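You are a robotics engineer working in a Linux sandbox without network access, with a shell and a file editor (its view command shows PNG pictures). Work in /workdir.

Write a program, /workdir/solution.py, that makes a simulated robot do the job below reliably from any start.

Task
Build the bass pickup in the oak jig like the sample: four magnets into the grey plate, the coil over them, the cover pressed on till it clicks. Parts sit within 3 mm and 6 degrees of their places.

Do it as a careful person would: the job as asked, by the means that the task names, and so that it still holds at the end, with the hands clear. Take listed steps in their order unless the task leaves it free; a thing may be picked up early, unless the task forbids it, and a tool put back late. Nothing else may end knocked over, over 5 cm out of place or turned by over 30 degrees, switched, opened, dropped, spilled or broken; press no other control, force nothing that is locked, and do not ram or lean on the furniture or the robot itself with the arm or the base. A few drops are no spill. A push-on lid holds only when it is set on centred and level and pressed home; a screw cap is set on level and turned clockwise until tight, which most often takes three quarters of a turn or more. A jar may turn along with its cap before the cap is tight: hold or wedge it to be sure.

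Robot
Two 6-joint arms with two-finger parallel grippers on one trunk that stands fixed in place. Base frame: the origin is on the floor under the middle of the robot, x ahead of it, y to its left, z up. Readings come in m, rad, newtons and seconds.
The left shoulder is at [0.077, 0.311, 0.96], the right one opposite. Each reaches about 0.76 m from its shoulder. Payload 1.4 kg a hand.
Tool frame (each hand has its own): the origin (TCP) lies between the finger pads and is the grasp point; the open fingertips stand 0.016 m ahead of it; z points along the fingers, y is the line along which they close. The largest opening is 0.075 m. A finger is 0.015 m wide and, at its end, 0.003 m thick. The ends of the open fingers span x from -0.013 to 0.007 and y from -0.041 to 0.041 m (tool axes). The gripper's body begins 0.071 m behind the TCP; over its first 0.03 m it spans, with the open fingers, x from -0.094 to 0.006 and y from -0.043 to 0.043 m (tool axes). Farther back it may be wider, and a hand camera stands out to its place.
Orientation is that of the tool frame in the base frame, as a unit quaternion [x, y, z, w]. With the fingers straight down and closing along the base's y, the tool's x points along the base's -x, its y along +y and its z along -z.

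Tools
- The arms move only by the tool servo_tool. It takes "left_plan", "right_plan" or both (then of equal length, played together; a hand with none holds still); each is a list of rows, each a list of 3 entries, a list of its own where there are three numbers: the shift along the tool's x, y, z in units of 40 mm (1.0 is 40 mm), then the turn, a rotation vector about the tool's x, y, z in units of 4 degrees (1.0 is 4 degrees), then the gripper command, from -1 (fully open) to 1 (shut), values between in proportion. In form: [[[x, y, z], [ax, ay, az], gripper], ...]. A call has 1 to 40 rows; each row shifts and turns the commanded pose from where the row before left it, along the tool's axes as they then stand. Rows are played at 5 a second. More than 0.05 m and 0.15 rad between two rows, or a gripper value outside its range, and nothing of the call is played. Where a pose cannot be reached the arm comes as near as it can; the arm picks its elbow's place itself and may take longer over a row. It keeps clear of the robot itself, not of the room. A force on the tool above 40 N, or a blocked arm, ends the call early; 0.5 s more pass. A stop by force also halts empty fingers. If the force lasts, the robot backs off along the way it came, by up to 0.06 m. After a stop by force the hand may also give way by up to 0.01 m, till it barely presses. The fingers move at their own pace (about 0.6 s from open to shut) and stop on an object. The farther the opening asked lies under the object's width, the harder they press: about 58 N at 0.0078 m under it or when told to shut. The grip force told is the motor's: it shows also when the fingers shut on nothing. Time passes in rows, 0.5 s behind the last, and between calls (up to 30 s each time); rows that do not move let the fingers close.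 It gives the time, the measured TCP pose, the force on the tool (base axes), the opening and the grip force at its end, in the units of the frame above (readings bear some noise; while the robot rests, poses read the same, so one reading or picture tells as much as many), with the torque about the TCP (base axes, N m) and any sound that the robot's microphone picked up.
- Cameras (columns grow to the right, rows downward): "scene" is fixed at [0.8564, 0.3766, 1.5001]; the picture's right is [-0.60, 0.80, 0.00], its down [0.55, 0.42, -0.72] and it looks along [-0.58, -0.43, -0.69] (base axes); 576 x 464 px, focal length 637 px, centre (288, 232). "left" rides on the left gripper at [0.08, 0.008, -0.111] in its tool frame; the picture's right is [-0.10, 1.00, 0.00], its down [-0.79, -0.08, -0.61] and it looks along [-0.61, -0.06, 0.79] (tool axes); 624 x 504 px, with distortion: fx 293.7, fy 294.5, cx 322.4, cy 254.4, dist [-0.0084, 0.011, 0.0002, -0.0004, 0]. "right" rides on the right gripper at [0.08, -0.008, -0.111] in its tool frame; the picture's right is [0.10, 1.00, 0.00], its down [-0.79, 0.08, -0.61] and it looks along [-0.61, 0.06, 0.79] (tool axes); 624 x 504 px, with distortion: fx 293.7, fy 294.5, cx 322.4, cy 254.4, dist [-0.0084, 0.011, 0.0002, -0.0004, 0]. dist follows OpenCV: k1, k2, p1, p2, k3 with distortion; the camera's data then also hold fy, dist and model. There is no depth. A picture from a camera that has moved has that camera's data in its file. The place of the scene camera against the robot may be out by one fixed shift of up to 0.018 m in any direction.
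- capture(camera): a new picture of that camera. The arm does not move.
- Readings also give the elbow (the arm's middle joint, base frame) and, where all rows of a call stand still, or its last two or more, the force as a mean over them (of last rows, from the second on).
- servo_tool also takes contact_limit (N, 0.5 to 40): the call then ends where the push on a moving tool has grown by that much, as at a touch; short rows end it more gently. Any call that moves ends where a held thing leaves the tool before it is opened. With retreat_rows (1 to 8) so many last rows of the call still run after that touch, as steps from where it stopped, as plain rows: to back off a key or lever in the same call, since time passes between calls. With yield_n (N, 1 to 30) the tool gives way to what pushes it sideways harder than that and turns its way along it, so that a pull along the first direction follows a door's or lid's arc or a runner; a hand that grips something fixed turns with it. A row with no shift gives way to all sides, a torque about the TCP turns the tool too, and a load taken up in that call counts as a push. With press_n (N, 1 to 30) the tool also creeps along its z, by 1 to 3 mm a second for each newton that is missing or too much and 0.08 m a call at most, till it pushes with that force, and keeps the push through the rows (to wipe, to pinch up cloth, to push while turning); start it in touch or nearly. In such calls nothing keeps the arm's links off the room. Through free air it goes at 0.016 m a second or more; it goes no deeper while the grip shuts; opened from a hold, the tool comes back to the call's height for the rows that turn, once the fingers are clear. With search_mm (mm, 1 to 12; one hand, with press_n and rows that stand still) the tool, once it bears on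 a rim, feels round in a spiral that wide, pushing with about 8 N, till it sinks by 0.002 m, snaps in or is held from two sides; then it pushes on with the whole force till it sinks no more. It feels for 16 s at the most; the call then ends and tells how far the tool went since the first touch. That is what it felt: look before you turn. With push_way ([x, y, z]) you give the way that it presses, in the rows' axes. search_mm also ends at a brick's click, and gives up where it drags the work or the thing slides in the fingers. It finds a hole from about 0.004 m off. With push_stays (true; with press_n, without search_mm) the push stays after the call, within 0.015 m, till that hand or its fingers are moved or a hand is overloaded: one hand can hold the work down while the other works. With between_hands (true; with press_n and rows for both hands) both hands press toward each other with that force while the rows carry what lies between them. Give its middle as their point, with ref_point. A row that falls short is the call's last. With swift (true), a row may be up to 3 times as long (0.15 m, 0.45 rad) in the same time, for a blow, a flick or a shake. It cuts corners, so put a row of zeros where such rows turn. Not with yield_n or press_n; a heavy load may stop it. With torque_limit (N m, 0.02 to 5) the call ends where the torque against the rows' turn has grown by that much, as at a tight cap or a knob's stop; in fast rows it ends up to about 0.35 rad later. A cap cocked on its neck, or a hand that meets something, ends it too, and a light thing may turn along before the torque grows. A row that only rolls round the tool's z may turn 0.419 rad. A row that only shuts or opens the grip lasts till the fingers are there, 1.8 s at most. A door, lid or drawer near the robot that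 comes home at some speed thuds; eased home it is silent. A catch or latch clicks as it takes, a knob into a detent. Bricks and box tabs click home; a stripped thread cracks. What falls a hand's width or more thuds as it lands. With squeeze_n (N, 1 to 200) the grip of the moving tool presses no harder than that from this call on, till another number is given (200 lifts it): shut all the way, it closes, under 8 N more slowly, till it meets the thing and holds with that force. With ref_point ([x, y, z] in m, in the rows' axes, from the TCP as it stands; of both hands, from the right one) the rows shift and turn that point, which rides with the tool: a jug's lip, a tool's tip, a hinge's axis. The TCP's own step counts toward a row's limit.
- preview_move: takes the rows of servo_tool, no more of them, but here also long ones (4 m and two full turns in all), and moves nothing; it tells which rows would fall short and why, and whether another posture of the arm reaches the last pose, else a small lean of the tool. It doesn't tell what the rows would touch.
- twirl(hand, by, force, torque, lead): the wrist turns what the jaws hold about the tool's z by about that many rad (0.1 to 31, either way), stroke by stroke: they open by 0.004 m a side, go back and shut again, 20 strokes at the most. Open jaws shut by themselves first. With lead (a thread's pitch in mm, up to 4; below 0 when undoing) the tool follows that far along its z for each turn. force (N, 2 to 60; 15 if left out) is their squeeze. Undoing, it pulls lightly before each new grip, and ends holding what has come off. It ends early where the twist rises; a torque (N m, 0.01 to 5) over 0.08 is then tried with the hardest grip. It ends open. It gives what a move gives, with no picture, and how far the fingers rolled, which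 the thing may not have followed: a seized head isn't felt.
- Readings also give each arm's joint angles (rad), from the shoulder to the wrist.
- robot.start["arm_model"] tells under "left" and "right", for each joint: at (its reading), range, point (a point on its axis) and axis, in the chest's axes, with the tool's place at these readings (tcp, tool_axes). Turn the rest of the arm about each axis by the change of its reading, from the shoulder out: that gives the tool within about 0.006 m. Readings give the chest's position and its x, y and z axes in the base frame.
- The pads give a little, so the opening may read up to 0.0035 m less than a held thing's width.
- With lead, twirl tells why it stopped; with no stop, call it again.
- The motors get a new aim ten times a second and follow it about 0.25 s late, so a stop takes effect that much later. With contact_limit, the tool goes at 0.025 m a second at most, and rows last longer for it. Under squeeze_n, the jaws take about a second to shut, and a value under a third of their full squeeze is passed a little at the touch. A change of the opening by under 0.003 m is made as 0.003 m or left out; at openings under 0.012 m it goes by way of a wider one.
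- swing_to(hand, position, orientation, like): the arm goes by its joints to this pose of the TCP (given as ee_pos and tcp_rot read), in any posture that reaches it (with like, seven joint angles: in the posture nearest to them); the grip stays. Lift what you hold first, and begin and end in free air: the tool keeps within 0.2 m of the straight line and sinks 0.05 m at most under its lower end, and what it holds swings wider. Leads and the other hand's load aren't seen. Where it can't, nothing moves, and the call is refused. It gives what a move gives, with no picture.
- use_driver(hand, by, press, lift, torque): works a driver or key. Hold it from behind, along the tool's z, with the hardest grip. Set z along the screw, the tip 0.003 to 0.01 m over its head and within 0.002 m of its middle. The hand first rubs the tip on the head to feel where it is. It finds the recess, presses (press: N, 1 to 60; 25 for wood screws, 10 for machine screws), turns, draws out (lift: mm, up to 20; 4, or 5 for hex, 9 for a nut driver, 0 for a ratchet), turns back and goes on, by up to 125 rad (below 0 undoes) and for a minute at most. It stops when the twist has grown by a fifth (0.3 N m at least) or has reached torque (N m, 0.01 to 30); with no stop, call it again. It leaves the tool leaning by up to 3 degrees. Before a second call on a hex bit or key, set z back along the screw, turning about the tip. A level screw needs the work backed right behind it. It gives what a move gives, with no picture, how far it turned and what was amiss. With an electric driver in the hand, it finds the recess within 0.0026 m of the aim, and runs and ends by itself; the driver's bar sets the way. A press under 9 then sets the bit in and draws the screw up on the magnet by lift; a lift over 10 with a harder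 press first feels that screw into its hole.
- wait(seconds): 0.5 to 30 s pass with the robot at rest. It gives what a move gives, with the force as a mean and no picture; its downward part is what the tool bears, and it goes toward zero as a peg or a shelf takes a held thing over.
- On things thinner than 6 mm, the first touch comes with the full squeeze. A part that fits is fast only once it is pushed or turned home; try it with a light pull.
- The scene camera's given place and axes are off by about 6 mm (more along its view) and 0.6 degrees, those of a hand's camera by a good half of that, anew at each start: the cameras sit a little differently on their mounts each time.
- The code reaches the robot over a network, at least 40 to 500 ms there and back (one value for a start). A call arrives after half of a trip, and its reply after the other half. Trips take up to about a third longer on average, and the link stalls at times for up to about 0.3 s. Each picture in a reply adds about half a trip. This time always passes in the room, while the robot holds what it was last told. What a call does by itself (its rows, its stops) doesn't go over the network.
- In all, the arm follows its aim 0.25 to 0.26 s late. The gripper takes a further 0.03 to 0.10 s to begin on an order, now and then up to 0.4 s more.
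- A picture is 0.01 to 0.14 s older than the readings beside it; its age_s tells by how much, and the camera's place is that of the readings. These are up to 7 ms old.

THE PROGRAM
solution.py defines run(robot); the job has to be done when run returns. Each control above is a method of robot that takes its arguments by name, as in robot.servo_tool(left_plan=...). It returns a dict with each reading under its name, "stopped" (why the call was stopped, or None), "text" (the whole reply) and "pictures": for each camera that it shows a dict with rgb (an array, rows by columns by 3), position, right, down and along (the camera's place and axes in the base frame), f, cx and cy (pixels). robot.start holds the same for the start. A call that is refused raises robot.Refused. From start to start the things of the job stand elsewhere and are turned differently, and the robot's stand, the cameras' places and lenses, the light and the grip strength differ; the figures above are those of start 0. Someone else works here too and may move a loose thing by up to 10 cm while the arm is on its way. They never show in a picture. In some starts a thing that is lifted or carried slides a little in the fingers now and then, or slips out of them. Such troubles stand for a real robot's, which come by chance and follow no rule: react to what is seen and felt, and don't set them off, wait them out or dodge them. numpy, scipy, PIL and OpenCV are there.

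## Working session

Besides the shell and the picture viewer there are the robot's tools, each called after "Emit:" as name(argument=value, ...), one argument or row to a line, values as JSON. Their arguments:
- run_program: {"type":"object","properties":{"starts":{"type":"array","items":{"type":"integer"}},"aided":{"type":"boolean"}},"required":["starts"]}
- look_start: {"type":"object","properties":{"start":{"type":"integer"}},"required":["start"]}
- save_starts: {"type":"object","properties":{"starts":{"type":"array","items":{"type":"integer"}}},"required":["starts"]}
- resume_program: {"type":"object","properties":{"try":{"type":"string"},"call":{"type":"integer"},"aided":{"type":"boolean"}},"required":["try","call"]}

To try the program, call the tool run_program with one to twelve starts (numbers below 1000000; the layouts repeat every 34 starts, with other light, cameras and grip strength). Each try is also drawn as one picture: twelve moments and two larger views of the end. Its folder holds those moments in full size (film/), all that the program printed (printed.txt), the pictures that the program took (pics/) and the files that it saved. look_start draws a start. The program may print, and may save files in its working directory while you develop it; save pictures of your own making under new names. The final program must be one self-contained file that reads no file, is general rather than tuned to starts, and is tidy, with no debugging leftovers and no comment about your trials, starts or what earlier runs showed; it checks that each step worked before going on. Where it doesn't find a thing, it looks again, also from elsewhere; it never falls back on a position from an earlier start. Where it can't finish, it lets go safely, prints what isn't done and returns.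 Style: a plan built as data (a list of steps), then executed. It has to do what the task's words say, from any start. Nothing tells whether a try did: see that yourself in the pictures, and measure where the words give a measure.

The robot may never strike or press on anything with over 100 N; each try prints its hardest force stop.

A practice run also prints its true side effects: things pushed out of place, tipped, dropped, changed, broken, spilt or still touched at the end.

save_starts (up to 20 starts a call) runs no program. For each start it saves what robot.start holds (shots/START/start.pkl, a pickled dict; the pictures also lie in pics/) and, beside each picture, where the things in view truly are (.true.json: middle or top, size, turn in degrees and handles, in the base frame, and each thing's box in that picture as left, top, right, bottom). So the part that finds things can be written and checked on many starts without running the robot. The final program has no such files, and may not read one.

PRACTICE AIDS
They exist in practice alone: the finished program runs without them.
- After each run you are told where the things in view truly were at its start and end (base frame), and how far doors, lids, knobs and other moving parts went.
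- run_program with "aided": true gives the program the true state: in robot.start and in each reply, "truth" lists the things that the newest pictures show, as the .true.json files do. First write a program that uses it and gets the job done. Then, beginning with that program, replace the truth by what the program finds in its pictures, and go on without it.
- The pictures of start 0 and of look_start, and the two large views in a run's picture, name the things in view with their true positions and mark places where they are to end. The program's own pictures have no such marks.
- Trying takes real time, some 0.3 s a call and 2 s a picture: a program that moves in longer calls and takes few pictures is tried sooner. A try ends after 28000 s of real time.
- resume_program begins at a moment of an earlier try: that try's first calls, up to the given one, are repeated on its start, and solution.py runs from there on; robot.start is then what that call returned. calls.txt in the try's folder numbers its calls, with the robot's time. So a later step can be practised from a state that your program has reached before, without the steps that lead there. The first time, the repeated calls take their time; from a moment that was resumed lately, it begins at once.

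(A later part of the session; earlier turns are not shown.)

```bash
cd /workdir && ls && wc -l src/*.py solution.py && cmp solution.py old/sol_032.py && echo same; cat mk.sh; cat rpt.sh
```

```text
__pycache__
cal1.pkl
cal1.py
cal2.pkl
cal2.py
cal3.py
cal4.py
devlib.py
devtail.py
dump.py
e1.py
e2.py
ed.py
ev.py
exp2.py
exp3.py
exp4.py
exp5.py
fing.pkl
fing1.py
inhand.py
kin.py
logs.py
mk.sh
old
pics
rep.py
replay.py
rp
rpt.sh
runs
scan.py
scan2.py
sheet.py
shots
shots.py
solution.py
src
start0
t1.py
t10.py
t11.py
t12.py
t13.py
t14.py
t15.py
t16.py
t17.py
t18.py
t19.py
t2.py
t20.py
t3.py
t4.py
t5.py
t6.py
t7.py
t8.py
t9.py
truth.py
view
vis0.py
x1.py
x2.py
x3.py
x4.py
x5.py
   146 src/a_geom.py
   257 src/b_vision.py
   143 src/c_world.py
   165 src/d_arm.py
   142 src/e_bench.py
   605 src/f_job.py
  1494 solution.py
  2952 total
same
cd /workdir; cat src/[a-g]_*.py "$@" devtail.py > solution.py; python3 -m py_compile solution.py
#!/bin/sh
# short report of a batch: rpt.sh 027
cd /workdir
for d in runs/$1_start*; do
  echo "== $d $(grep -c '^   #' $d/say.txt) calls; $(grep -c 'REJECTED' $d/say.txt) rejected; snap $(grep -c 'heard: snap' $d/say.txt); pecks $(grep -c '  over seat [-0-9]' $d/say.txt)"
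  grep "^FIT\|^relay\|^TROUBLE\|Error\|^press option" $d/say.txt | sed 's/np.float64//g' | cut -c1-${2:-110}
  grep "  press " $d/say.txt | tail -1
done
```

```bash
cd /workdir && cat src/f_job.py
```

```text
# ---------------------------------------------------------------- looking about

PARTS = {COIL: 1, COVER: 1, MAGNET: 4}
SEATS = {0: MAGNET, 1: MAGNET, 2: MAGNET, 3: MAGNET, "coil": COIL, "cover": COVER}
OVERVIEWS = (((0.43, 0.28, -90), (0.41, 0.2, 0), (0.43, 0.12, 90), (0.43, 0.0, 70)),       # x, y outward, yaw of the hand
             ((0.52, 0.3, 60), (0.33, 0.26, -60), (0.33, 0.08, -30), (0.5, 0.14, -50)))


class Lookout:
    """Moves the arms over the bench, and keeps track of what is on it."""

    def __init__(self, robot):
        self.robot = robot
        self.arms = [Arm(robot, hand) for hand in HANDS]
        self.world, self.bench = World(), Bench()
        self.jig = self.sample = None
        self.loose = []         # parts that lie about
        self.put = {}           # parts that were put into the jig, by their seats
        self.fitted = {}        # those of them that showed there at the last look
        self.working = None     # the arm that is over the bench

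    @property
    def things(self):
        return [thing for thing in (self.jig, self.sample, *self.loose, *self.fitted.values()) if thing]

    def seat(self, name):
        """Where a part belongs."""
        shape = SEATS[name]
        if shape is MAGNET:
            return self.jig.pose @ pose((HOLES[name], 0, shape.size[2] - HOLE_DEPTH))
        tops = np.array([self.fitted[hole].place[1:] for hole in range(4)])
        along = HOLES @ tops
        return level((*tops.mean(0), PLATE + shape.size[2]), np.arctan2(along[1], along[0]))

    def missing(self, shape):
        """How many things of this shape are not accounted for."""
        return PARTS.get(shape, 1) - sum(thing.shape.name == shape.name for thing in self.things)

    def travel(self, arm, goal, grip=None):
        """Goes to these joint angles in an arch that is high enough for all that is in the way."""
        points = hand_surface(max(arm.opening, grip or 0))
        if arm.load:
            points = np.vstack([points, apply(arm.load.seat, arm.load.shape.shell)])
        share = (1 - np.cos(np.linspace(0, np.pi, 25)))[:, None] / 2
        arch = np.sqrt(np.sin(np.pi * share)) * [0, -1, 0, 0, 0, 0]
        paths = np.array([arm.joints + (goal - arm.joints) * share + height * arch for height in np.arange(0, 0.6, 0.05)])
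        paths = np.clip(paths, arm.chain.low + 0.01, arm.chain.high - 0.01)
        tools = arm.calibration.tool(paths)
        gaps = self.bench.gaps(tools, points, self.things).min(-1)
        run = np.r_[0, np.cumsum(np.linalg.norm(np.diff(apply(tools[0], points), axis=0), axis=-1).max(-1))]
        wanted = np.minimum(25 * MM, np.minimum(gaps[0, 0] + 0.3 * run, gaps[0, -1] + 0.3 * (run[-1] - run)))
        path = paths[np.argmax(np.minimum((gaps - wanted).min(-1), -1 * MM))]
        path = path[[4, 8, 12, 16, 20, 24]] if run[-1] > 40 * MM else path[[12, 24]]
        way = np.clip((path[-1] - path[-2]) / 0.01, -1, 1)
        path[-1] += np.abs(way) * arm.leads(way)
        arm.play(path, grip, rest=2)

    def park(self, arm):
        side = np.sign(arm.chain.points[0, 1])
        self.travel(arm, arm.chain.solve(level((0.22, 0.47 * side, 1.0)) @ pointing_down()), None if arm.load else 20 * MM)
        arm.swing(arm.aim)
        self.working = None

    def call_in(self, arm):
        """Makes way for this arm."""
        if self.working not in (None, arm):
            self.park(self.working)
        self.working = arm

    def look_at(self, point, distance, arms=None, yaw=None, earlier=(), target=None):
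        """Points a hand camera steeply at a spot, from another side than the earlier views; yaw is a wish for the hand."""
        yaws, leans, further = (grid.ravel() for grid in np.meshgrid(np.arange(-150, 151, 15) * DEG, np.arange(-40, 41, 10) * DEG, (0, 0.2)))
        self.bench.map(self.things)
        options = []
        for arm in arms or self.arms:
            cameras = level((0, 0, 0), yaws) @ pointing_down(leans) @ arm.calibration.mount
            rays = cameras[:, :3, :3] @ np.array([0, -0.35, 0.937])
            cameras[:, :3, 3] = point - distance * (1 + further[:, None]) * rays
            tools = cameras @ inverse(arm.calibration.mount)
            joints = arm.calibration.joints(tools)
            gaps = self.bench.gaps(tools, hand_surface(arm.opening), self.things).min(-1)
            cost = np.arccos(-rays[:, 2]) + 2 * further + 0.25 * (arm is not self.working)
            cost += 0 if yaw is None else 0.5 * np.abs(yaws - yaw)
            for view in earlier:
                cost += np.exp(-np.sum((cameras - view.camera)[:, :3, 3] ** 2, 1) / (0.4 * distance) ** 2)
            cost[(arm.chain.room(joints) < 0.08) | (gaps < 20 * MM)] = np.inf
            options.append((cost.min(), arm, joints[cost.argmin()]))
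        cost, arm, joints = min(options, key=lambda option: option[0])
        if not np.isfinite(cost):
            return None
        self.call_in(arm)
        self.travel(arm, joints, 20 * MM)
        return self.observe(arm, target=target, reach=20 * MM)

    def mask(self, view, thing, load=None):
        """What the hand, its load and taller things hide of a thing."""
        seen, floor = inverse(view.camera), thing.top + thing.shape.points[:, 2].min()
        solids = [apply(inverse(view.calibration.mount) @ load.seat, load.shape.shell)] if load else []
        for other in self.things:
            shell = apply(seen, np.maximum(apply(other.pose, other.shape.shell), [-np.inf, -np.inf, floor]))
            if other.top > thing.top + 2 * MM and shell[:, 2].min() > 0.02:
                solids.append(shell)
        return view.picture.hidden(solids)

    def spot(self, view, thing, reach, load=None):
        """Looks for a thing near its known place: None if that is out of view, else its sighting or False."""
        picture, shape = view.picture, thing.shape
        frame = inverse(view.camera) @ thing.pose
        distance = np.linalg.norm(frame[:3, 3])
        if distance > 0.45 or view.camera[2, 3] - thing.top < 0.2 * distance or frame[2, 3] < 0.5 * distance:
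            return None
        mask = self.mask(view, thing, load)
        _, _, facing, visible = picture.outline(shape, frame, mask)
        if visible.sum() < (0.2 if shape is JIG else 0.6) * facing.sum():
            return None
        if reach and thing.top < PLATE + 10 * MM:       # in its seat a part has no room to stray
            yaws = [0] if shape.round else np.arange(-6, 7, 3) * DEG
            matches = [match for match in picture.search(shape, frame, (reach, reach), yaws, mask) if match[0] > 0.4]
            if not matches:
                return False
            frame = max(matches, key=lambda match: match[0] - 0.2 * np.linalg.norm((match[1] - frame)[:3, 3]) / reach)[1]
        turn = 0.003 if shape.round else 0.015
        sighting = picture.fit(shape, frame, np.array([turn] * 3 + [2 * MM] * 3), mask)
        return sighting if sighting.found > min(shape.proof, 0.62 if thing in self.things else 1) else False

    def sight(self, view, thing, reach, load=None):
        """Measures a thing in a view, and tells whether it shows there."""
        sighting = thing not in view.sightings and self.spot(view, thing, reach, load)
        if sighting:
            self.world.accept(view, thing, sighting)
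        return thing in view.sightings

    def observe(self, arm, loose=1.0, target=None, reach=14 * MM):
        """Takes a picture and measures the known things in it; a target is sought within the given reach."""
        view = arm.look(loose)
        steady = sum(other.calibration is view.calibration and self.jig in other.sightings for other in self.world.views) > 2
        for thing in self.things + ([] if target in self.things + [None] else [target]):
            if self.jig and (view.sightings or thing is not self.sample):
                span = (0 if steady else 25 * MM) if thing is self.jig else reach if thing is target else 7 * MM
                self.sight(view, thing, span, arm.load)
        arm.stray = view.stray
        if view.sightings and not arm.load:
            self.bench.carve(view)
        return view

    def find_jig(self, views):
        """Searches the whole bench for the jig."""
        centre = level((0.5, 0, PLATE))
        for view in views:
            picture, mask = view.picture, view.picture.hidden([])
            for _, frame, scale in picture.search(JIG, inverse(view.camera) @ centre, (0.22, 0.33), np.arange(0, 180, 5) * DEG,
                                                  mask, (0.94, 1, 1.06), 1.6 * MM)[:3]:
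                frame[:3, 3] /= scale
                sighting = picture.fit(JIG, frame, np.array([0.05] * 3 + [5 * MM] * 3), mask, 5)
                if sighting.seen > 0.8 and sighting.found > 0.82:
                    frame = view.camera @ sighting.pose
                    self.jig = Thing(JIG, level((*frame[:2, 3], PLATE), yaw_of(frame) % np.pi))
                    self.world.accept(view, self.jig, sighting)
                    return

    def anchor(self, view):
        """Measures the jig in a view whose pose is still rough."""
        picture, mask = view.picture, view.picture.hidden([])
        for _, frame, scale in picture.search(JIG, inverse(view.camera) @ self.jig.pose, (45 * MM, 45 * MM),
                                              np.arange(-9, 10, 3) * DEG, mask, np.arange(0.88, 1.13, 0.04))[:1]:
            frame[:3, 3] /= scale
            sighting = picture.fit(JIG, frame, np.array([0.05] * 3 + [5 * MM] * 3), mask, 5)
            if sighting.seen > 0.7 and sighting.found > 0.8:
                self.world.accept(view, self.jig, sighting)

    def overview(self, arm, spots):
        side = np.sign(arm.chain.points[0, 1])
        views = [self.look_at(np.array([x, y * side, PLATE]), 0.29, [arm], yaw * side * DEG) for x, y, yaw in spots]
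        return [view for view in views if view]

    def calibrate(self):
        """Finds the jig and calibrates both arms on it and on their own fingers; gives the views taken."""
        for arm in self.arms:
            arm.find_fingers(Picture(self.robot.start["pictures"][arm.hand]))
            self.park(arm)
        views = {arm: [] for arm in self.arms}
        for spots, arm in itertools.product(OVERVIEWS, self.arms):
            if not self.jig or not views[arm]:
                new = self.overview(arm, spots)
                for view in new:
                    arm.find_fingers(view.picture)
                views[arm] += new
                if not self.jig:
                    self.find_jig(new)
        if not self.jig:
            raise Trouble("the jig is nowhere to be seen")
        for arm in self.arms[::-1]:
            close = []
            for distance in (0.25, 0.22):
                close += filter(None, [self.look_at(self.jig.pose[:3, 3], distance, [arm], earlier=close)])
            views[arm] += close
            for view in views[arm][::-1]:
                if self.jig not in view.sightings:
                    self.anchor(view)
                self.bench.carve(view)
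        return sum(views.values(), [])

    def hints(self, view, shape):
        """What looks like a thing of this shape on the bench, each as (how much so, its pose to the camera)."""
        if shape not in view.hints:
            picture, mask = view.picture, view.picture.hidden([])
            region = level((self.jig.place[1] - 0.06, self.jig.place[2] + 0.03, TABLE + shape.size[2]))
            yaws = [0] if shape.round else np.arange(0, 180, 4) * DEG
            view.hints[shape] = []
            for score, frame, _ in picture.search(shape, inverse(view.camera) @ region, (0.22, 0.35), yaws, mask)[:14]:
                if score > 0.45 and np.linalg.norm(frame[:3, 3]) < 0.45:
                    sighting = picture.fit(shape, frame, np.array([0.003 if shape.round else 0.015] * 3 + [2 * MM] * 3), mask)
                    dull = shape is MAGNET and not picture.bright_disc(sighting.pose)
                    view.hints[shape].append((score * sighting.found ** 2 * sighting.seen * (0.3 if dull else 1), frame))
        return view.hints[shape]

    def confirm(self, thing, views, looks=2, arms=None):
        """Looks at a thing from close by, and if it does not show, from elsewhere; the views join the given ones."""
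        own = []
        for _ in range(looks):
            view = self.look_at(thing.pose[:3, 3], 0.19 if thing.shape.round else 0.22, arms, earlier=own, target=thing)
            if view:
                own.append(view)
                views.append(view)
                if thing in view.sightings:
                    return True
        return False

    def find(self, shape, views):
        """Checks the likeliest places in these views till no thing of this shape is missing."""
        failed = []
        while self.missing(shape) > 0 and len(failed) < 3:
            hints = [(rating, Thing(shape, view.camera @ frame)) for view in views for rating, frame in self.hints(view, shape)]
            hints = [(rating, thing) for rating, thing in hints
                     if all(self.bench.gap(other, thing.pose[None, :3, 3] * [1, 1, 0])[0] > 4 * MM for other in self.things + failed)]
            ratings = [rating + 0.5 * sum(more for more, other in hints if np.linalg.norm(other.place[1:] - thing.place[1:]) < 9 * MM)
                       for rating, thing in hints]
            say('hints', shape.name, [(round(float(r), 2), (h[1].place * [57.3, 1000, 1000]).round().tolist()) for r, h in sorted(zip(ratings, hints), key=lambda e: -e[0])[:1]])  # DEV
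            if max(ratings, default=0) < 0.3:
                return
            thing = hints[np.argmax(ratings)][1]
            if not self.confirm(thing, views):
                failed.append(thing)
                continue
            for view in views:
                if view in self.world.views:
                    self.sight(view, thing, 7 * MM)
            if shape is SAMPLE:
                self.sample = thing
            else:
                self.loose.append(thing)

    def shows_seated(self, view, thing):
        """Whether a part shows in its seat; a magnet's end has to be about as bright as those of its neighbours."""
        if not self.sight(view, thing, 0):
            return False
        ends = [np.median(view.picture.shades(inverse(view.camera) @ other.pose, 1 * MM, 2.5 * MM))
                for other in (thing, *self.put.values()) if other.shape is MAGNET and other in view.sightings]
        return thing.shape is not MAGNET or ends[0] > 0.55 * max(ends)

    def inspect(self, wanted=frozenset(SEATS)):
        """Looks at the jig from one side after another, till the wanted seats show filled; gives the views."""
        def filled(name):
            thing = self.put.get(name) or Thing(FITTED.get(SEATS[name], SEATS[name]), self.seat(name))
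            if sum(self.shows_seated(view, thing) for view in views) >= (1 if name in self.put else 2):
                self.fitted[name] = self.put[name] = thing
< truncated lines 268-318 >
...      others = [*filter(None, (self.jig, self.sample)), Thing(MAGNET, self.seat(neighbour))]
            grasps = grasp(MAGNET, HANDLING[MAGNET].leans)
            hardness.append(min(way.cost for arm in self.arms for way in postures(arm, self.bench, others, MAGNET, self.seat(hole), grasps)))
        self.order = (0, 1, 2, 3) if hardness[0] < hardness[1] else (3, 2, 1, 0)

    def transfer(self, thing, source, goal):
        """The best way to take a part from one frame to another."""
        others = [other for other in self.things if other is not thing]
        leans = HANDLING[thing.shape].leans
        grasps = grasp(thing.shape, leans)
        liking = ((leans - 10 * DEG) / (55 * DEG)) ** 2 + 0.5 * self.setbacks * self.chance.random(len(leans))
        ways = []
        for arm in self.arms:
            takes = postures(arm, self.bench, others, thing.shape, source, grasps)
            puts = postures(arm, self.bench, others, thing.shape, goal, grasps)
            ways += [Transfer(0.7 * take.cost + put.cost + extra + 0.2 * (arm is not self.working), arm, hold, take, put)
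                     for hold, take, put, extra in zip(grasps, takes, puts, liking)]
        return min(ways, key=lambda way: way.cost)

    def free_spots(self, thing):
        """Poses on the bench with room for a part, among the places where things were found."""
        (near, right), (_, left) = self.area
        spots = np.array(list(itertools.product(np.arange(near, self.jig.place[1], 0.015), np.arange(right, left, 0.015), [TABLE])))
        space = np.min([self.bench.gap(other, spots) for other in self.things if other is not thing], 0) - thing.shape.size[0] / 2
        merit = np.minimum(space, 40 * MM) - 0.15 * np.linalg.norm(spots[:, :2] - [max(0.38, near + 0.02), 0], axis=1)
        chosen = []
        for spot in spots[np.argsort(-merit)][space[np.argsort(-merit)] > 6 * MM]:
            if len(chosen) < 4 and all(np.linalg.norm(spot - other) > 50 * MM for other in chosen):
                chosen.append(spot)
        yaws = [0] if thing.shape.round else np.arange(0, 180, 30) * DEG
        return [level(spot + [0, 0, thing.shape.size[2]], yaw) for spot in chosen for yaw in yaws]

    def aim_at(self, arm, target, points, accuracy, tries, watch=None):
        """Repeats a descent onto target() till these points of the tool arrive within the accuracy; gives the last view."""
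        for attempt in range(tries):
            arm.descend(target())
            view = self.observe(arm, target=watch)
            miss = apply(arm.tool, points) - apply(target(), points)
            say('  aim', (miss.mean(0) * 1000).round(2), np.abs(miss[:, :2]).max().round(5) * 1000, arm.leads(arm.way) * 1000)  # DEV
            close = np.linalg.norm(miss[:, :2], axis=1).max() < accuracy and abs(miss[:, 2].mean()) < 2 * MM
            arm.learn(target(), 0.3 if close else 0.6 if attempt == 0 else 0.45)
            if close:
                break
        return view

    def pick(self, thing, way):
        arm, shape = way.arm, thing.shape
        tips = np.array([[0, 0, 11 * MM]])
        above = shape.size[2] - HANDLING[shape].tips + 5 * MM

        def target(height=0.0):
            return raised(thing.pose @ way.take.turn @ way.grasp, height)

        views = []
        self.confirm(thing, views, 1, [arm])
        for other in self.loose:
            near = min(np.linalg.norm(other.place[1:] - spot.place[1:]) for spot in (thing, self.jig)) < 0.17
            if near and not any(other in view.sightings for view in views) and not self.confirm(other, views):
                raise Trouble(f"a {other.shape.name} is no longer where it was")
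        self.call_in(arm)
        self.travel(arm, arm.along(target(above + 15 * MM)), way.take.opening)
        views = [self.observe(arm, target=thing)]
        views.append(self.aim_at(arm, lambda: target(above), tips, 0.3 * (way.take.opening - shape.size[1]), 4, thing))
        if not any(thing in view.sightings for view in views):
            raise Trouble(f"the {shape.name} is no longer where it was")
        self.aim_at(arm, target, tips, 2.2 * MM, 3, thing)
        arm.relax()
        arm.play(grip=0, rest=5)
        self.loose.remove(thing)
        slip = as_six(way.grasp @ inverse(arm.tool) @ thing.pose @ way.take.turn)
        say('  seat', slip * 1000)  # DEV
        seat = inverse(way.grasp) @ motion(slip * [0, 1, 0, 1, 0, 1])     # the pads centre and square the part
        arm.load = Load(shape, seat, thing.pose, way.take)
        arm.rise(35 * MM)

    def release(self, arm, opening):
        arm.relax()
        arm.load = None
        arm.play(grip=opening, rest=4)
        arm.rise(30 * MM)

    def set_down(self, arm, frame, posture):
        """Stands the part that the hand holds on the bench."""
        shape = arm.load.shape

        def target(height=0.0):
            return raised(frame @ posture.turn @ inverse(arm.load.seat), height)

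        self.travel(arm, arm.along(target(28 * MM)))
        self.aim_at(arm, lambda: target(9 * MM), arm.load.seat[None, :3, 3], 4 * MM, 2)
        arm.sink(14 * MM)
        rest = arm.tool @ arm.load.seat
        thing = Thing(shape, level((*rest[:2, 3], frame[2, 3]), yaw_of(rest)))
        self.release(arm, posture.opening)
        self.loose.append(thing)
        if thing not in self.observe(arm, target=thing).sightings and not self.confirm(thing, []):
            raise Trouble(f"the {shape.name} does not stand where it was put down")
        return thing

    def insert(self, way, name):
        """Lowers the part that the hand holds into its seat, and lets go."""
        arm, shape = way.arm, way.arm.load.shape
        handling = HANDLING[shape]
        ends = np.array([[-1, 0, 0], [1, 0, 0]]) * (0 if shape.round else HOLES[-1]) - [0, 0, shape.size[2]]
        aside = np.zeros(2)

        def target(height):
            return raised(self.seat(name) @ way.put.turn @ pose((*aside, 0)) @ inverse(arm.load.seat), height)

        def over_seat():
            return ((arm.tool - target(0)) @ arm.load.seat)[2, 3]

        self.travel(arm, arm.along(target(max(handling.hover, 18 * MM) + 12 * MM)))
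        self.observe(arm)
        pecks = list(self.PECKS)
        while pecks:
            aside = pecks.pop(0)
            self.aim_at(arm, lambda: target(handling.hover), apply(arm.load.seat, ends), 0.9 * MM, 5)
            arm.sink(over_seat() + 2 * MM, handling.urge)
            self.observe(arm, 3)
            say('  over seat', over_seat() * 1000, (apply(arm.tool @ arm.load.seat, ends) - apply(self.seat(name), ends)).mean(0) * 1000)  # DEV
            if over_seat() < handling.entry - 2.5 * MM:
                break
            if shape.round and over_seat() > handling.entry + 1.5 * MM:       # it touches early, so it has slid down in the fingers
                arm.load.seat = arm.load.seat @ pose((0, 0, handling.entry - over_seat()))
                pecks = list(self.PECKS)
            arm.relax()
            arm.rise(10 * MM)
        else:
            raise Trouble(f"the {shape.name} does not go in")
        self.release(arm, way.put.opening)

    def fit(self, name):
        """Brings a part into this seat, by way of a better place to take it from if need be."""
        shape, seat = SEATS[name], self.seat(name)
        self.bench.map(self.things)
        choices = [(self.transfer(thing, thing.pose, seat), thing) for thing in self.loose if thing.shape is shape]
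        if not choices:
            raise Trouble(f"no {shape.name} is at hand")
        way, thing = min(choices, key=lambda choice: choice[0].cost)
        say('direct', [round(float(c[0].cost), 2) for c in choices])  # DEV
        if way.cost > 3.5:
            relays = [(self.transfer(thing, thing.pose, spot), self.transfer(thing, spot, seat), spot)
                      for spot in self.free_spots(thing)]
            for first, second, spot in sorted(relays, key=lambda relay: relay[0].cost + relay[1].cost)[:1]:
                say('relay', first.cost, second.cost, spot[:3, 3])  # DEV
                if first.cost + second.cost + 1.5 < way.cost:
                    self.pick(thing, first)
                    thing = self.set_down(first.arm, spot, first.put)
                    way = self.transfer(thing, thing.pose, self.seat(name))
        if not np.isfinite(way.cost):
            raise Trouble(f"neither arm can bring the {shape.name} to the jig")
        say('FIT', shape.name, name, way.arm.hand, 'cost %.2f %.2f %.2f' % (way.cost, way.take.cost, way.put.cost), 'lean %.0f yaws %.0f %.0f tilt %.0f %.0f' % (np.arcsin(way.grasp[2, 0]) / DEG, yaw_of(thing.pose @ way.take.turn) / DEG, yaw_of(seat @ way.put.turn) / DEG, way.take.turn[2, 1] / DEG, way.put.turn[2, 1] / DEG), way.take.opening, way.put.opening)  # DEV
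        self.pick(thing, way)
        self.insert(way, name)
        self.fitted[name] = self.put[name] = Thing(FITTED.get(shape, shape), self.seat(name))
        wanted = set(self.fitted)
        self.inspect(wanted)
        seen = wanted <= set(self.fitted)  # DEV
        for k, t in self.fitted.items(): say('  fitted', k, seen, (inverse(self.jig.pose) @ t.pose)[:3, 3] * 1000, round((t.place[0] - self.jig.place[0]) / DEG, 1))  # DEV
        if not wanted <= set(self.fitted):
            raise Trouble(f"after the {shape.name} went in, not all parts show in their seats")

    def press_posture(self):
        """The arm, tool pose, opening and way to push with which the cover is pressed with the least strain."""
        cover = self.fitted["cover"]
        yaws, leans, slants = (grid.ravel() for grid in np.meshgrid(
            np.arange(0, 360, 15) * DEG, np.r_[-40:-4:4, 6:31:6] * DEG, (0, 0.1, 0.2)))
        spans = np.arange(7, 21) * MM
        xs, ys = np.abs(np.outer(np.sin(yaws), spans)), np.abs(np.outer(np.cos(yaws), spans))
        land = np.minimum(np.hypot(xs[..., None] - HOLES, ys[..., None]).min(-1) - 5 * MM, COVER.size[1] / 2 - ys)
        openings = 2 * spans[land.argmax(1)] - 3 * MM
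        tips = np.outer(np.sign(leans), (-6 * MM, 0, 0)) + [0, 0, 16 * MM]
        tools = cover.pose @ level((0, 0, 0), yaws) @ pointing_down(leans) @ pose(-tips)
        gaps = self.bench.gaps(tools, hand_surface(30 * MM), [thing for thing in (self.sample, *self.loose) if thing]).min(-1)
        options = []
        for arm in self.arms:
            outward = (cover.pose[:3, 3] - arm.chain.points[0]) * [1, 1, 0]
            pushes = np.outer(slants, outward / np.linalg.norm(outward)) - [0, 0, 1]
            joints = arm.calibration.joints(tools)
            room = np.minimum(arm.chain.room(joints), arm.chain.room(arm.calibration.joints(raised(tools, 28 * MM))) + 0.03)
            strain = 25 * arm.give(np.nan_to_num(joints), tips, (pushes[:, None] @ tools[:, :3, :3])[:, 0]) / arm.MOST_GIVE
            cost = (np.sum(strain ** 2, 1) + 5 * slants ** 2 + (1 - np.minimum(room / 0.25, 1)) ** 2
                    + 0.2 * self.setbacks * self.chance.random(len(yaws)))
            best = np.where((room > 0.03) & (gaps > 10 * MM), cost, np.inf).argmin()
            if room[best] > 0.03 and gaps[best] > 10 * MM:
                options.append((cost[best], arm, inverse(cover.pose) @ tools[best], openings[best], tips[best], pushes[best]))
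                say('press option', arm.hand, round(cost[best], 2), yaws[best] / DEG, leans[best] / DEG, slants[best], openings[best], strain[best], room[best])  # DEV
        if not options:
            raise Trouble("neither arm can press on the cover")
        return min(options, key=lambda option: option[0])[1:]

    def press_cover(self):
        """Presses on the cover beside the magnets, harder and harder, till it clicks."""
        cover = self.fitted["cover"]
        arm, stance, opening, tip, push = self.press_posture()
        self.call_in(arm)
        self.travel(arm, arm.along(raised(cover.pose @ stance, 25 * MM)), opening)
        self.aim_at(arm, lambda: raised(cover.pose @ stance, 9 * MM), tip[None], 1.5 * MM, 3)
        arm.sink(15 * MM)
        try:
            for force in (10, 16, 20, 23, 25, 33):
                arm.press(tip, force * push)
                say('  press', force, arm.reply.get(arm.hand + '_mean force'), (inverse(cover.pose) @ arm.tool @ np.r_[tip, 1])[:3] * 1000)  # DEV
                if "snap" in arm.heard:
                    break
            arm.play([arm.joints], pace=0.4, rest=1)
        finally:
            self.clicked = "snap" in arm.heard
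        arm.rise(30 * MM)
        if not self.clicked:
            raise Trouble("the cover does not click")

    def let_go(self):
        """Puts back what a hand still holds, and lifts it clear of the bench."""
        arm = self.working
        if arm:
            arm.relax()
            if not arm.load:
                arm.play(grip=max(arm.opening, 20 * MM), rest=4)
            arm.rise(30 * MM)
            if arm.load:
                self.set_down(arm, arm.load.origin, arm.load.taken)

    def withdraw(self):
        if self.working:
            self.park(self.working)
        self.clear = True

    def recover(self):
        self.setbacks += 1
        self.let_go()
        if self.order and not self.clicked:
            self.take_stock()


# ---------------------------------------------------------------- the plan

@dataclass
class Step:
    name: str
    work: Callable
    done: Callable


def plan(job):
    def filled(number):
        return job.order is not None and job.order[number] in job.fitted

    return [
        Step("find the jig and the parts", job.survey, lambda: job.order is not None),
        *(Step(f"set magnet {number + 1} into the plate", lambda number=number: job.fit(job.order[number]),
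               lambda number=number: filled(number)) for number in range(4)),
        Step("lay the coil over the magnets", lambda: job.fit("coil"), lambda: "coil" in job.fitted),
        Step("set the cover on", lambda: job.fit("cover"), lambda: "cover" in job.fitted),
        Step("press the cover till it clicks", job.press_cover, lambda: job.clicked),
        Step("take the hands clear", job.withdraw, lambda: job.clear),
    ]


def attempt(robot, work):
    """Does some work; tells whether that went without trouble."""
    try:
        work()
    except (Trouble, robot.Refused) as trouble:
        print(trouble)
        say('TROUBLE', trouble)  # DEV
        return False
    return True


def run(robot):
    job = Job(robot)
    steps = plan(job)
    failures = Counter()
    while pending := [step for step in steps if not step.done()]:
        step = pending[0]
        say('STEP', step.name)  # DEV
        if attempt(robot, step.work):
            job.setbacks = 0
            continue
        failures[step.name] += 1
        if failures[step.name] > RETRIES:
            attempt(robot, job.let_go)
            attempt(robot, job.withdraw)
            print("Not done:", "; ".join(step.name for step in steps if not step.done()))
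            return
        attempt(robot, job.recover)
```

Emit:
run_program(
  starts=[215,210,213,218,220,222],
  aided=true,
)

```text
start 215: the program ran to its end; ended at 531 s after 294 calls; force stops 0; side effects: none; picture: runs/032_start215/film.png
truly, at the start (base frame, m): copper coil middle [0.361, -0.045, 0.806], turned -68.0 degrees; rod magnet middle [0.466, 0.167, 0.81], turned 126.0 degrees; rod magnet middle [0.37, 0.103, 0.81], turned 46.0 degrees; rod magnet middle [0.321, 0.122, 0.81], turned 81.0 degrees; rod magnet middle [0.406, -0.213, 0.81], turned -103.0 degrees; black pickup cover middle [0.352, -0.225, 0.808], turned 95.0 degrees; grey bobbin plate middle [0.485, -0.1, 0.817], turned -90.0 degrees; mounted sample pickup middle [0.48, -0.25, 0.814], turned -90.0 degrees; ink pad lid middle [0.585, -0.165, 0.814], turned to -0.0 degrees (shut 0.0, open 115.0); black ink pad middle [0.587, -0.165, 0.806], turned -90.0 degrees; rubber stamp middle [0.6, -0.06, 0.839], turned -90.0 degrees
truly, at the end (base frame, m): rod magnet middle [0.485, -0.129, 0.826], turned 160.0 degrees; rod magnet middle [0.485, -0.11, 0.826], turned 167.0 degrees; rod magnet middle [0.485, -0.091, 0.826], turned -163.0 degrees; rod magnet middle [0.485, -0.072, 0.826], turned -62.0 degrees; black pickup cover middle [0.485, -0.1, 0.829], turned 91.0 degrees; mounted sample pickup middle [0.48, -0.25, 0.814], turned -90.0 degrees
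truly, parts that move: ink pad lid turns from 0 (shut) to 115 (open) degrees: -0 at the start, -0 to -0 on the way, -0 at the end; control plate tone knob turns from 0 (shut) to 300 (open) degrees: 0 at the start, 0 to 0 on the way, 0 at the end; control plate volume knob turns from 0 (shut) to 300 (open) degrees: 0 at the start, 0 to 0 on the way, 0 at the end

start 210: the program ran to its end; ended at 591 s after 304 calls; force stops 0; side effects: none; picture: runs/032_start210/film.png
truly, at the start (base frame, m): copper coil middle [0.436, 0.044, 0.806], turned -115.0 degrees; rod magnet middle [0.503, 0.139, 0.81], turned -90.0 degrees; rod magnet middle [0.459, 0.137, 0.81], turned -77.0 degrees; rod magnet middle [0.423, -0.065, 0.81], turned -14.0 degrees; rod magnet middle [0.435, -0.131, 0.81], turned 8.0 degrees; black pickup cover middle [0.442, 0.256, 0.808], turned -123.0 degrees; grey bobbin plate middle [0.535, 0.05, 0.817], turned -90.0 degrees; mounted sample pickup middle [0.53, -0.1, 0.814], turned -90.0 degrees; rubber stamp middle [0.65, 0.09, 0.839], turned -90.0 degrees; ink pad lid middle [0.635, -0.015, 0.814], turned to -0.0 degrees (shut 0.0, open 115.0); black ink pad middle [0.637, -0.015, 0.806], turned -90.0 degrees
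truly, at the end (base frame, m): copper coil middle [0.536, 0.048, 0.827], turned -89.0 degrees; rod magnet middle [0.536, 0.021, 0.826], turned -41.0 degrees; rod magnet middle [0.536, 0.04, 0.826], turned -158.0 degrees; rod magnet middle [0.535, 0.058, 0.826], turned -14.0 degrees; rod magnet middle [0.535, 0.078, 0.826], turned -24.0 degrees; black pickup cover middle [0.535, 0.049, 0.829], turned -89.0 degrees
truly, parts that move: ink pad lid turns from 0 (shut) to 115 (open) degrees: -0 at the start, -0 to -0 on the way, -0 at the end

start 213: the program ran to its end; ended at 798 s after 385 calls; force stops 0; side effects: none; picture: runs/032_start213/film.png
truly, at the start (base frame, m): copper coil middle [0.543, 0.237, 0.806], turned -154.0 degrees; rod magnet middle [0.404, -0.062, 0.81], turned 158.0 degrees; rod magnet middle [0.464, -0.081, 0.81], turned -164.0 degrees; rod magnet middle [0.588, 0.142, 0.81], turned 65.0 degrees; rod magnet middle [0.466, 0.174, 0.81], turned -27.0 degrees; black pickup cover middle [0.423, 0.06, 0.808], turned 60.0 degrees; mounted sample pickup middle [0.53, -0.1, 0.814], turned -90.0 degrees; grey bobbin plate middle [0.535, 0.05, 0.817], turned -90.0 degrees; mahogany offcut middle [0.73, -0.14, 0.822], turned -90.0 degrees; ink pad lid middle [0.635, -0.015, 0.814], turned to -0.0 degrees (shut 0.0, open 115.0); black ink pad middle [0.637, -0.015, 0.806], turned -90.0 degrees; rubber stamp middle [0.65, 0.09, 0.839], turned -90.0 degrees
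truly, at the end (base frame, m): copper coil middle [0.535, 0.051, 0.827], turned -89.0 degrees; rod magnet middle [0.535, 0.078, 0.826], turned -145.0 degrees; rod magnet middle [0.535, 0.059, 0.826], turned -86.0 degrees; rod magnet middle [0.535, 0.022, 0.826], turned -14.0 degrees; rod magnet middle [0.535, 0.04, 0.826], turned 4.0 degrees; black pickup cover middle [0.536, 0.05, 0.829], turned 90.0 degrees
truly, parts that move: ink pad lid turns from 0 (shut) to 115 (open) degrees: -0 at the start, -0 to -0 on the way, -0 at the end; control plate volume knob turns from 0 (shut) to 300 (open) degrees: 0 at the start, 0 to 0 on the way, 0 at the end

start 218: the program ran to its end; ended at 818 s after 498 calls; force stops 0; side effects: none; picture: runs/032_start218/film.png
truly, at the start (base frame, m): copper coil middle [0.466, 0.069, 0.806], turned -87.0 degrees; rod magnet middle [0.359, -0.181, 0.81], turned 135.0 degrees; rod magnet middle [0.356, 0.041, 0.81], turned 11.0 degrees; rod magnet middle [0.336, -0.15, 0.81], turned -104.0 degrees; rod magnet middle [0.397, -0.051, 0.81], turned 72.0 degrees; black pickup cover middle [0.364, 0.158, 0.808], turned -44.0 degrees; grey bobbin plate middle [0.485, -0.1, 0.817], turned -90.0 degrees; mounted sample pickup middle [0.48, -0.25, 0.814], turned -90.0 degrees; ink pad lid middle [0.585, -0.165, 0.814], turned to -0.0 degrees (shut 0.0, open 115.0); black ink pad middle [0.587, -0.165, 0.806], turned -90.0 degrees; rubber stamp middle [0.6, -0.06, 0.839], turned -90.0 degrees; white index card middle [0.63, 0.26, 0.8], turned -90.0 degrees; maple finish sample middle [0.67, 0.12, 0.806], turned -86.0 degrees
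truly, at the end (base frame, m): copper coil middle [0.486, -0.1, 0.827], turned -90.0 degrees; rod magnet middle [0.486, -0.09, 0.826], turned -15.0 degrees; black pickup cover middle [0.486, -0.1, 0.831], turned 89.0 degrees; mounted sample pickup middle [0.48, -0.25, 0.814], turned -90.0 degrees
truly, parts that move: ink pad lid turns from 0 (shut) to 115 (open) degrees: -0 at the start, -0 to -0 on the way, -0 at the end; control plate volume knob turns from 0 (shut) to 300 (open) degrees: 0 at the start, 0 to 0 on the way, 0 at the end
the cover does not click
the cover does not click
the cover does not click
the cover does not click
Not done: press the cover till it clicks

start 220: the program ran to its end; ended at 562 s after 361 calls; force stops 0; side effects: none; picture: runs/032_start220/film.png
truly, at the start (base frame, m): copper coil middle [0.421, -0.126, 0.806], turned 94.0 degrees; rod magnet middle [0.372, -0.06, 0.81], turned 121.0 degrees; rod magnet middle [0.376, -0.132, 0.81], turned -92.0 degrees; rod magnet middle [0.396, 0.114, 0.81], turned 177.0 degrees; rod magnet middle [0.423, -0.222, 0.81], turned -59.0 degrees; black pickup cover middle [0.471, 0.08, 0.808], turned 27.0 degrees; mounted sample pickup middle [0.48, -0.25, 0.814], turned -90.0 degrees; grey bobbin plate middle [0.485, -0.1, 0.817], turned -90.0 degrees; ink pad lid middle [0.585, -0.165, 0.814], turned to -0.0 degrees (shut 0.0, open 115.0); black ink pad middle [0.587, -0.165, 0.806], turned -90.0 degrees; white index card middle [0.63, 0.26, 0.8], turned -90.0 degrees; rubber stamp middle [0.6, -0.06, 0.839], turned -90.0 degrees; mahogany offcut middle [0.68, -0.29, 0.822], turned -90.0 degrees
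truly, at the end (base frame, m): copper coil middle [0.486, -0.098, 0.827], turned 90.0 degrees; rod magnet middle [0.485, -0.072, 0.826], turned -50.0 degrees; rod magnet middle [0.486, -0.09, 0.826], turned 79.0 degrees; rod magnet middle [0.485, -0.128, 0.826], turned -75.0 degrees; rod magnet middle [0.485, -0.109, 0.826], turned 118.0 degrees; black pickup cover middle [0.485, -0.1, 0.829], turned 90.0 degrees; mounted sample pickup middle [0.48, -0.25, 0.814], turned -90.0 degrees
truly, parts that move: ink pad lid turns from 0 (shut) to 115 (open) degrees: -0 at the start, -0 to -0 on the way, -0 at the end; control plate volume knob turns from 0 (shut) to 300 (open) degrees: 0 at the start, 0 to 0 on the way, 0 at the end

start 222: the program ran to its end; ended at 1125 s after 599 calls; force stops 0; side effects: none; picture: runs/032_start222/film.png
truly, at the start (base frame, m): copper coil middle [0.472, 0.182, 0.806], turned -83.0 degrees; rod magnet middle [0.45, -0.054, 0.81], turned -29.0 degrees; rod magnet middle [0.504, 0.106, 0.81], turned -156.0 degrees; rod magnet middle [0.495, -0.054, 0.81], turned 174.0 degrees; rod magnet middle [0.494, -0.099, 0.81], turned 129.0 degrees; black pickup cover middle [0.491, -0.266, 0.808], turned 125.0 degrees; grey bobbin plate middle [0.585, -0.1, 0.817], turned -90.0 degrees; mounted sample pickup middle [0.58, -0.25, 0.814], turned -90.0 degrees; ink pad lid middle [0.685, -0.165, 0.814], turned to -0.0 degrees (shut 0.0, open 115.0); black ink pad middle [0.687, -0.165, 0.806], turned -90.0 degrees
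truly, at the end (base frame, m): copper coil middle [0.587, -0.098, 0.827], turned 90.0 degrees; rod magnet middle [0.586, -0.109, 0.826], turned -54.0 degrees; rod magnet middle [0.586, -0.128, 0.826], turned -126.0 degrees; rod magnet middle [0.586, -0.071, 0.826], turned -165.0 degrees; rod magnet middle [0.586, -0.09, 0.826], turned -161.0 degrees; black pickup cover middle [0.587, -0.096, 0.831], turned -90.0 degrees
truly, parts that move: ink pad lid turns from 0 (shut) to 115 (open) degrees: -0 at the start, -0 to -0 on the way, -0 at the end
the coil is not in the fingers
the right arm was stopped on its way
the right arm was stopped on its way
the right arm was stopped on its way
not to be seen: coil, cover
neither arm can bring the magnet to the jig
the right arm was stopped on its way
Not done: press the cover till it clicks
```

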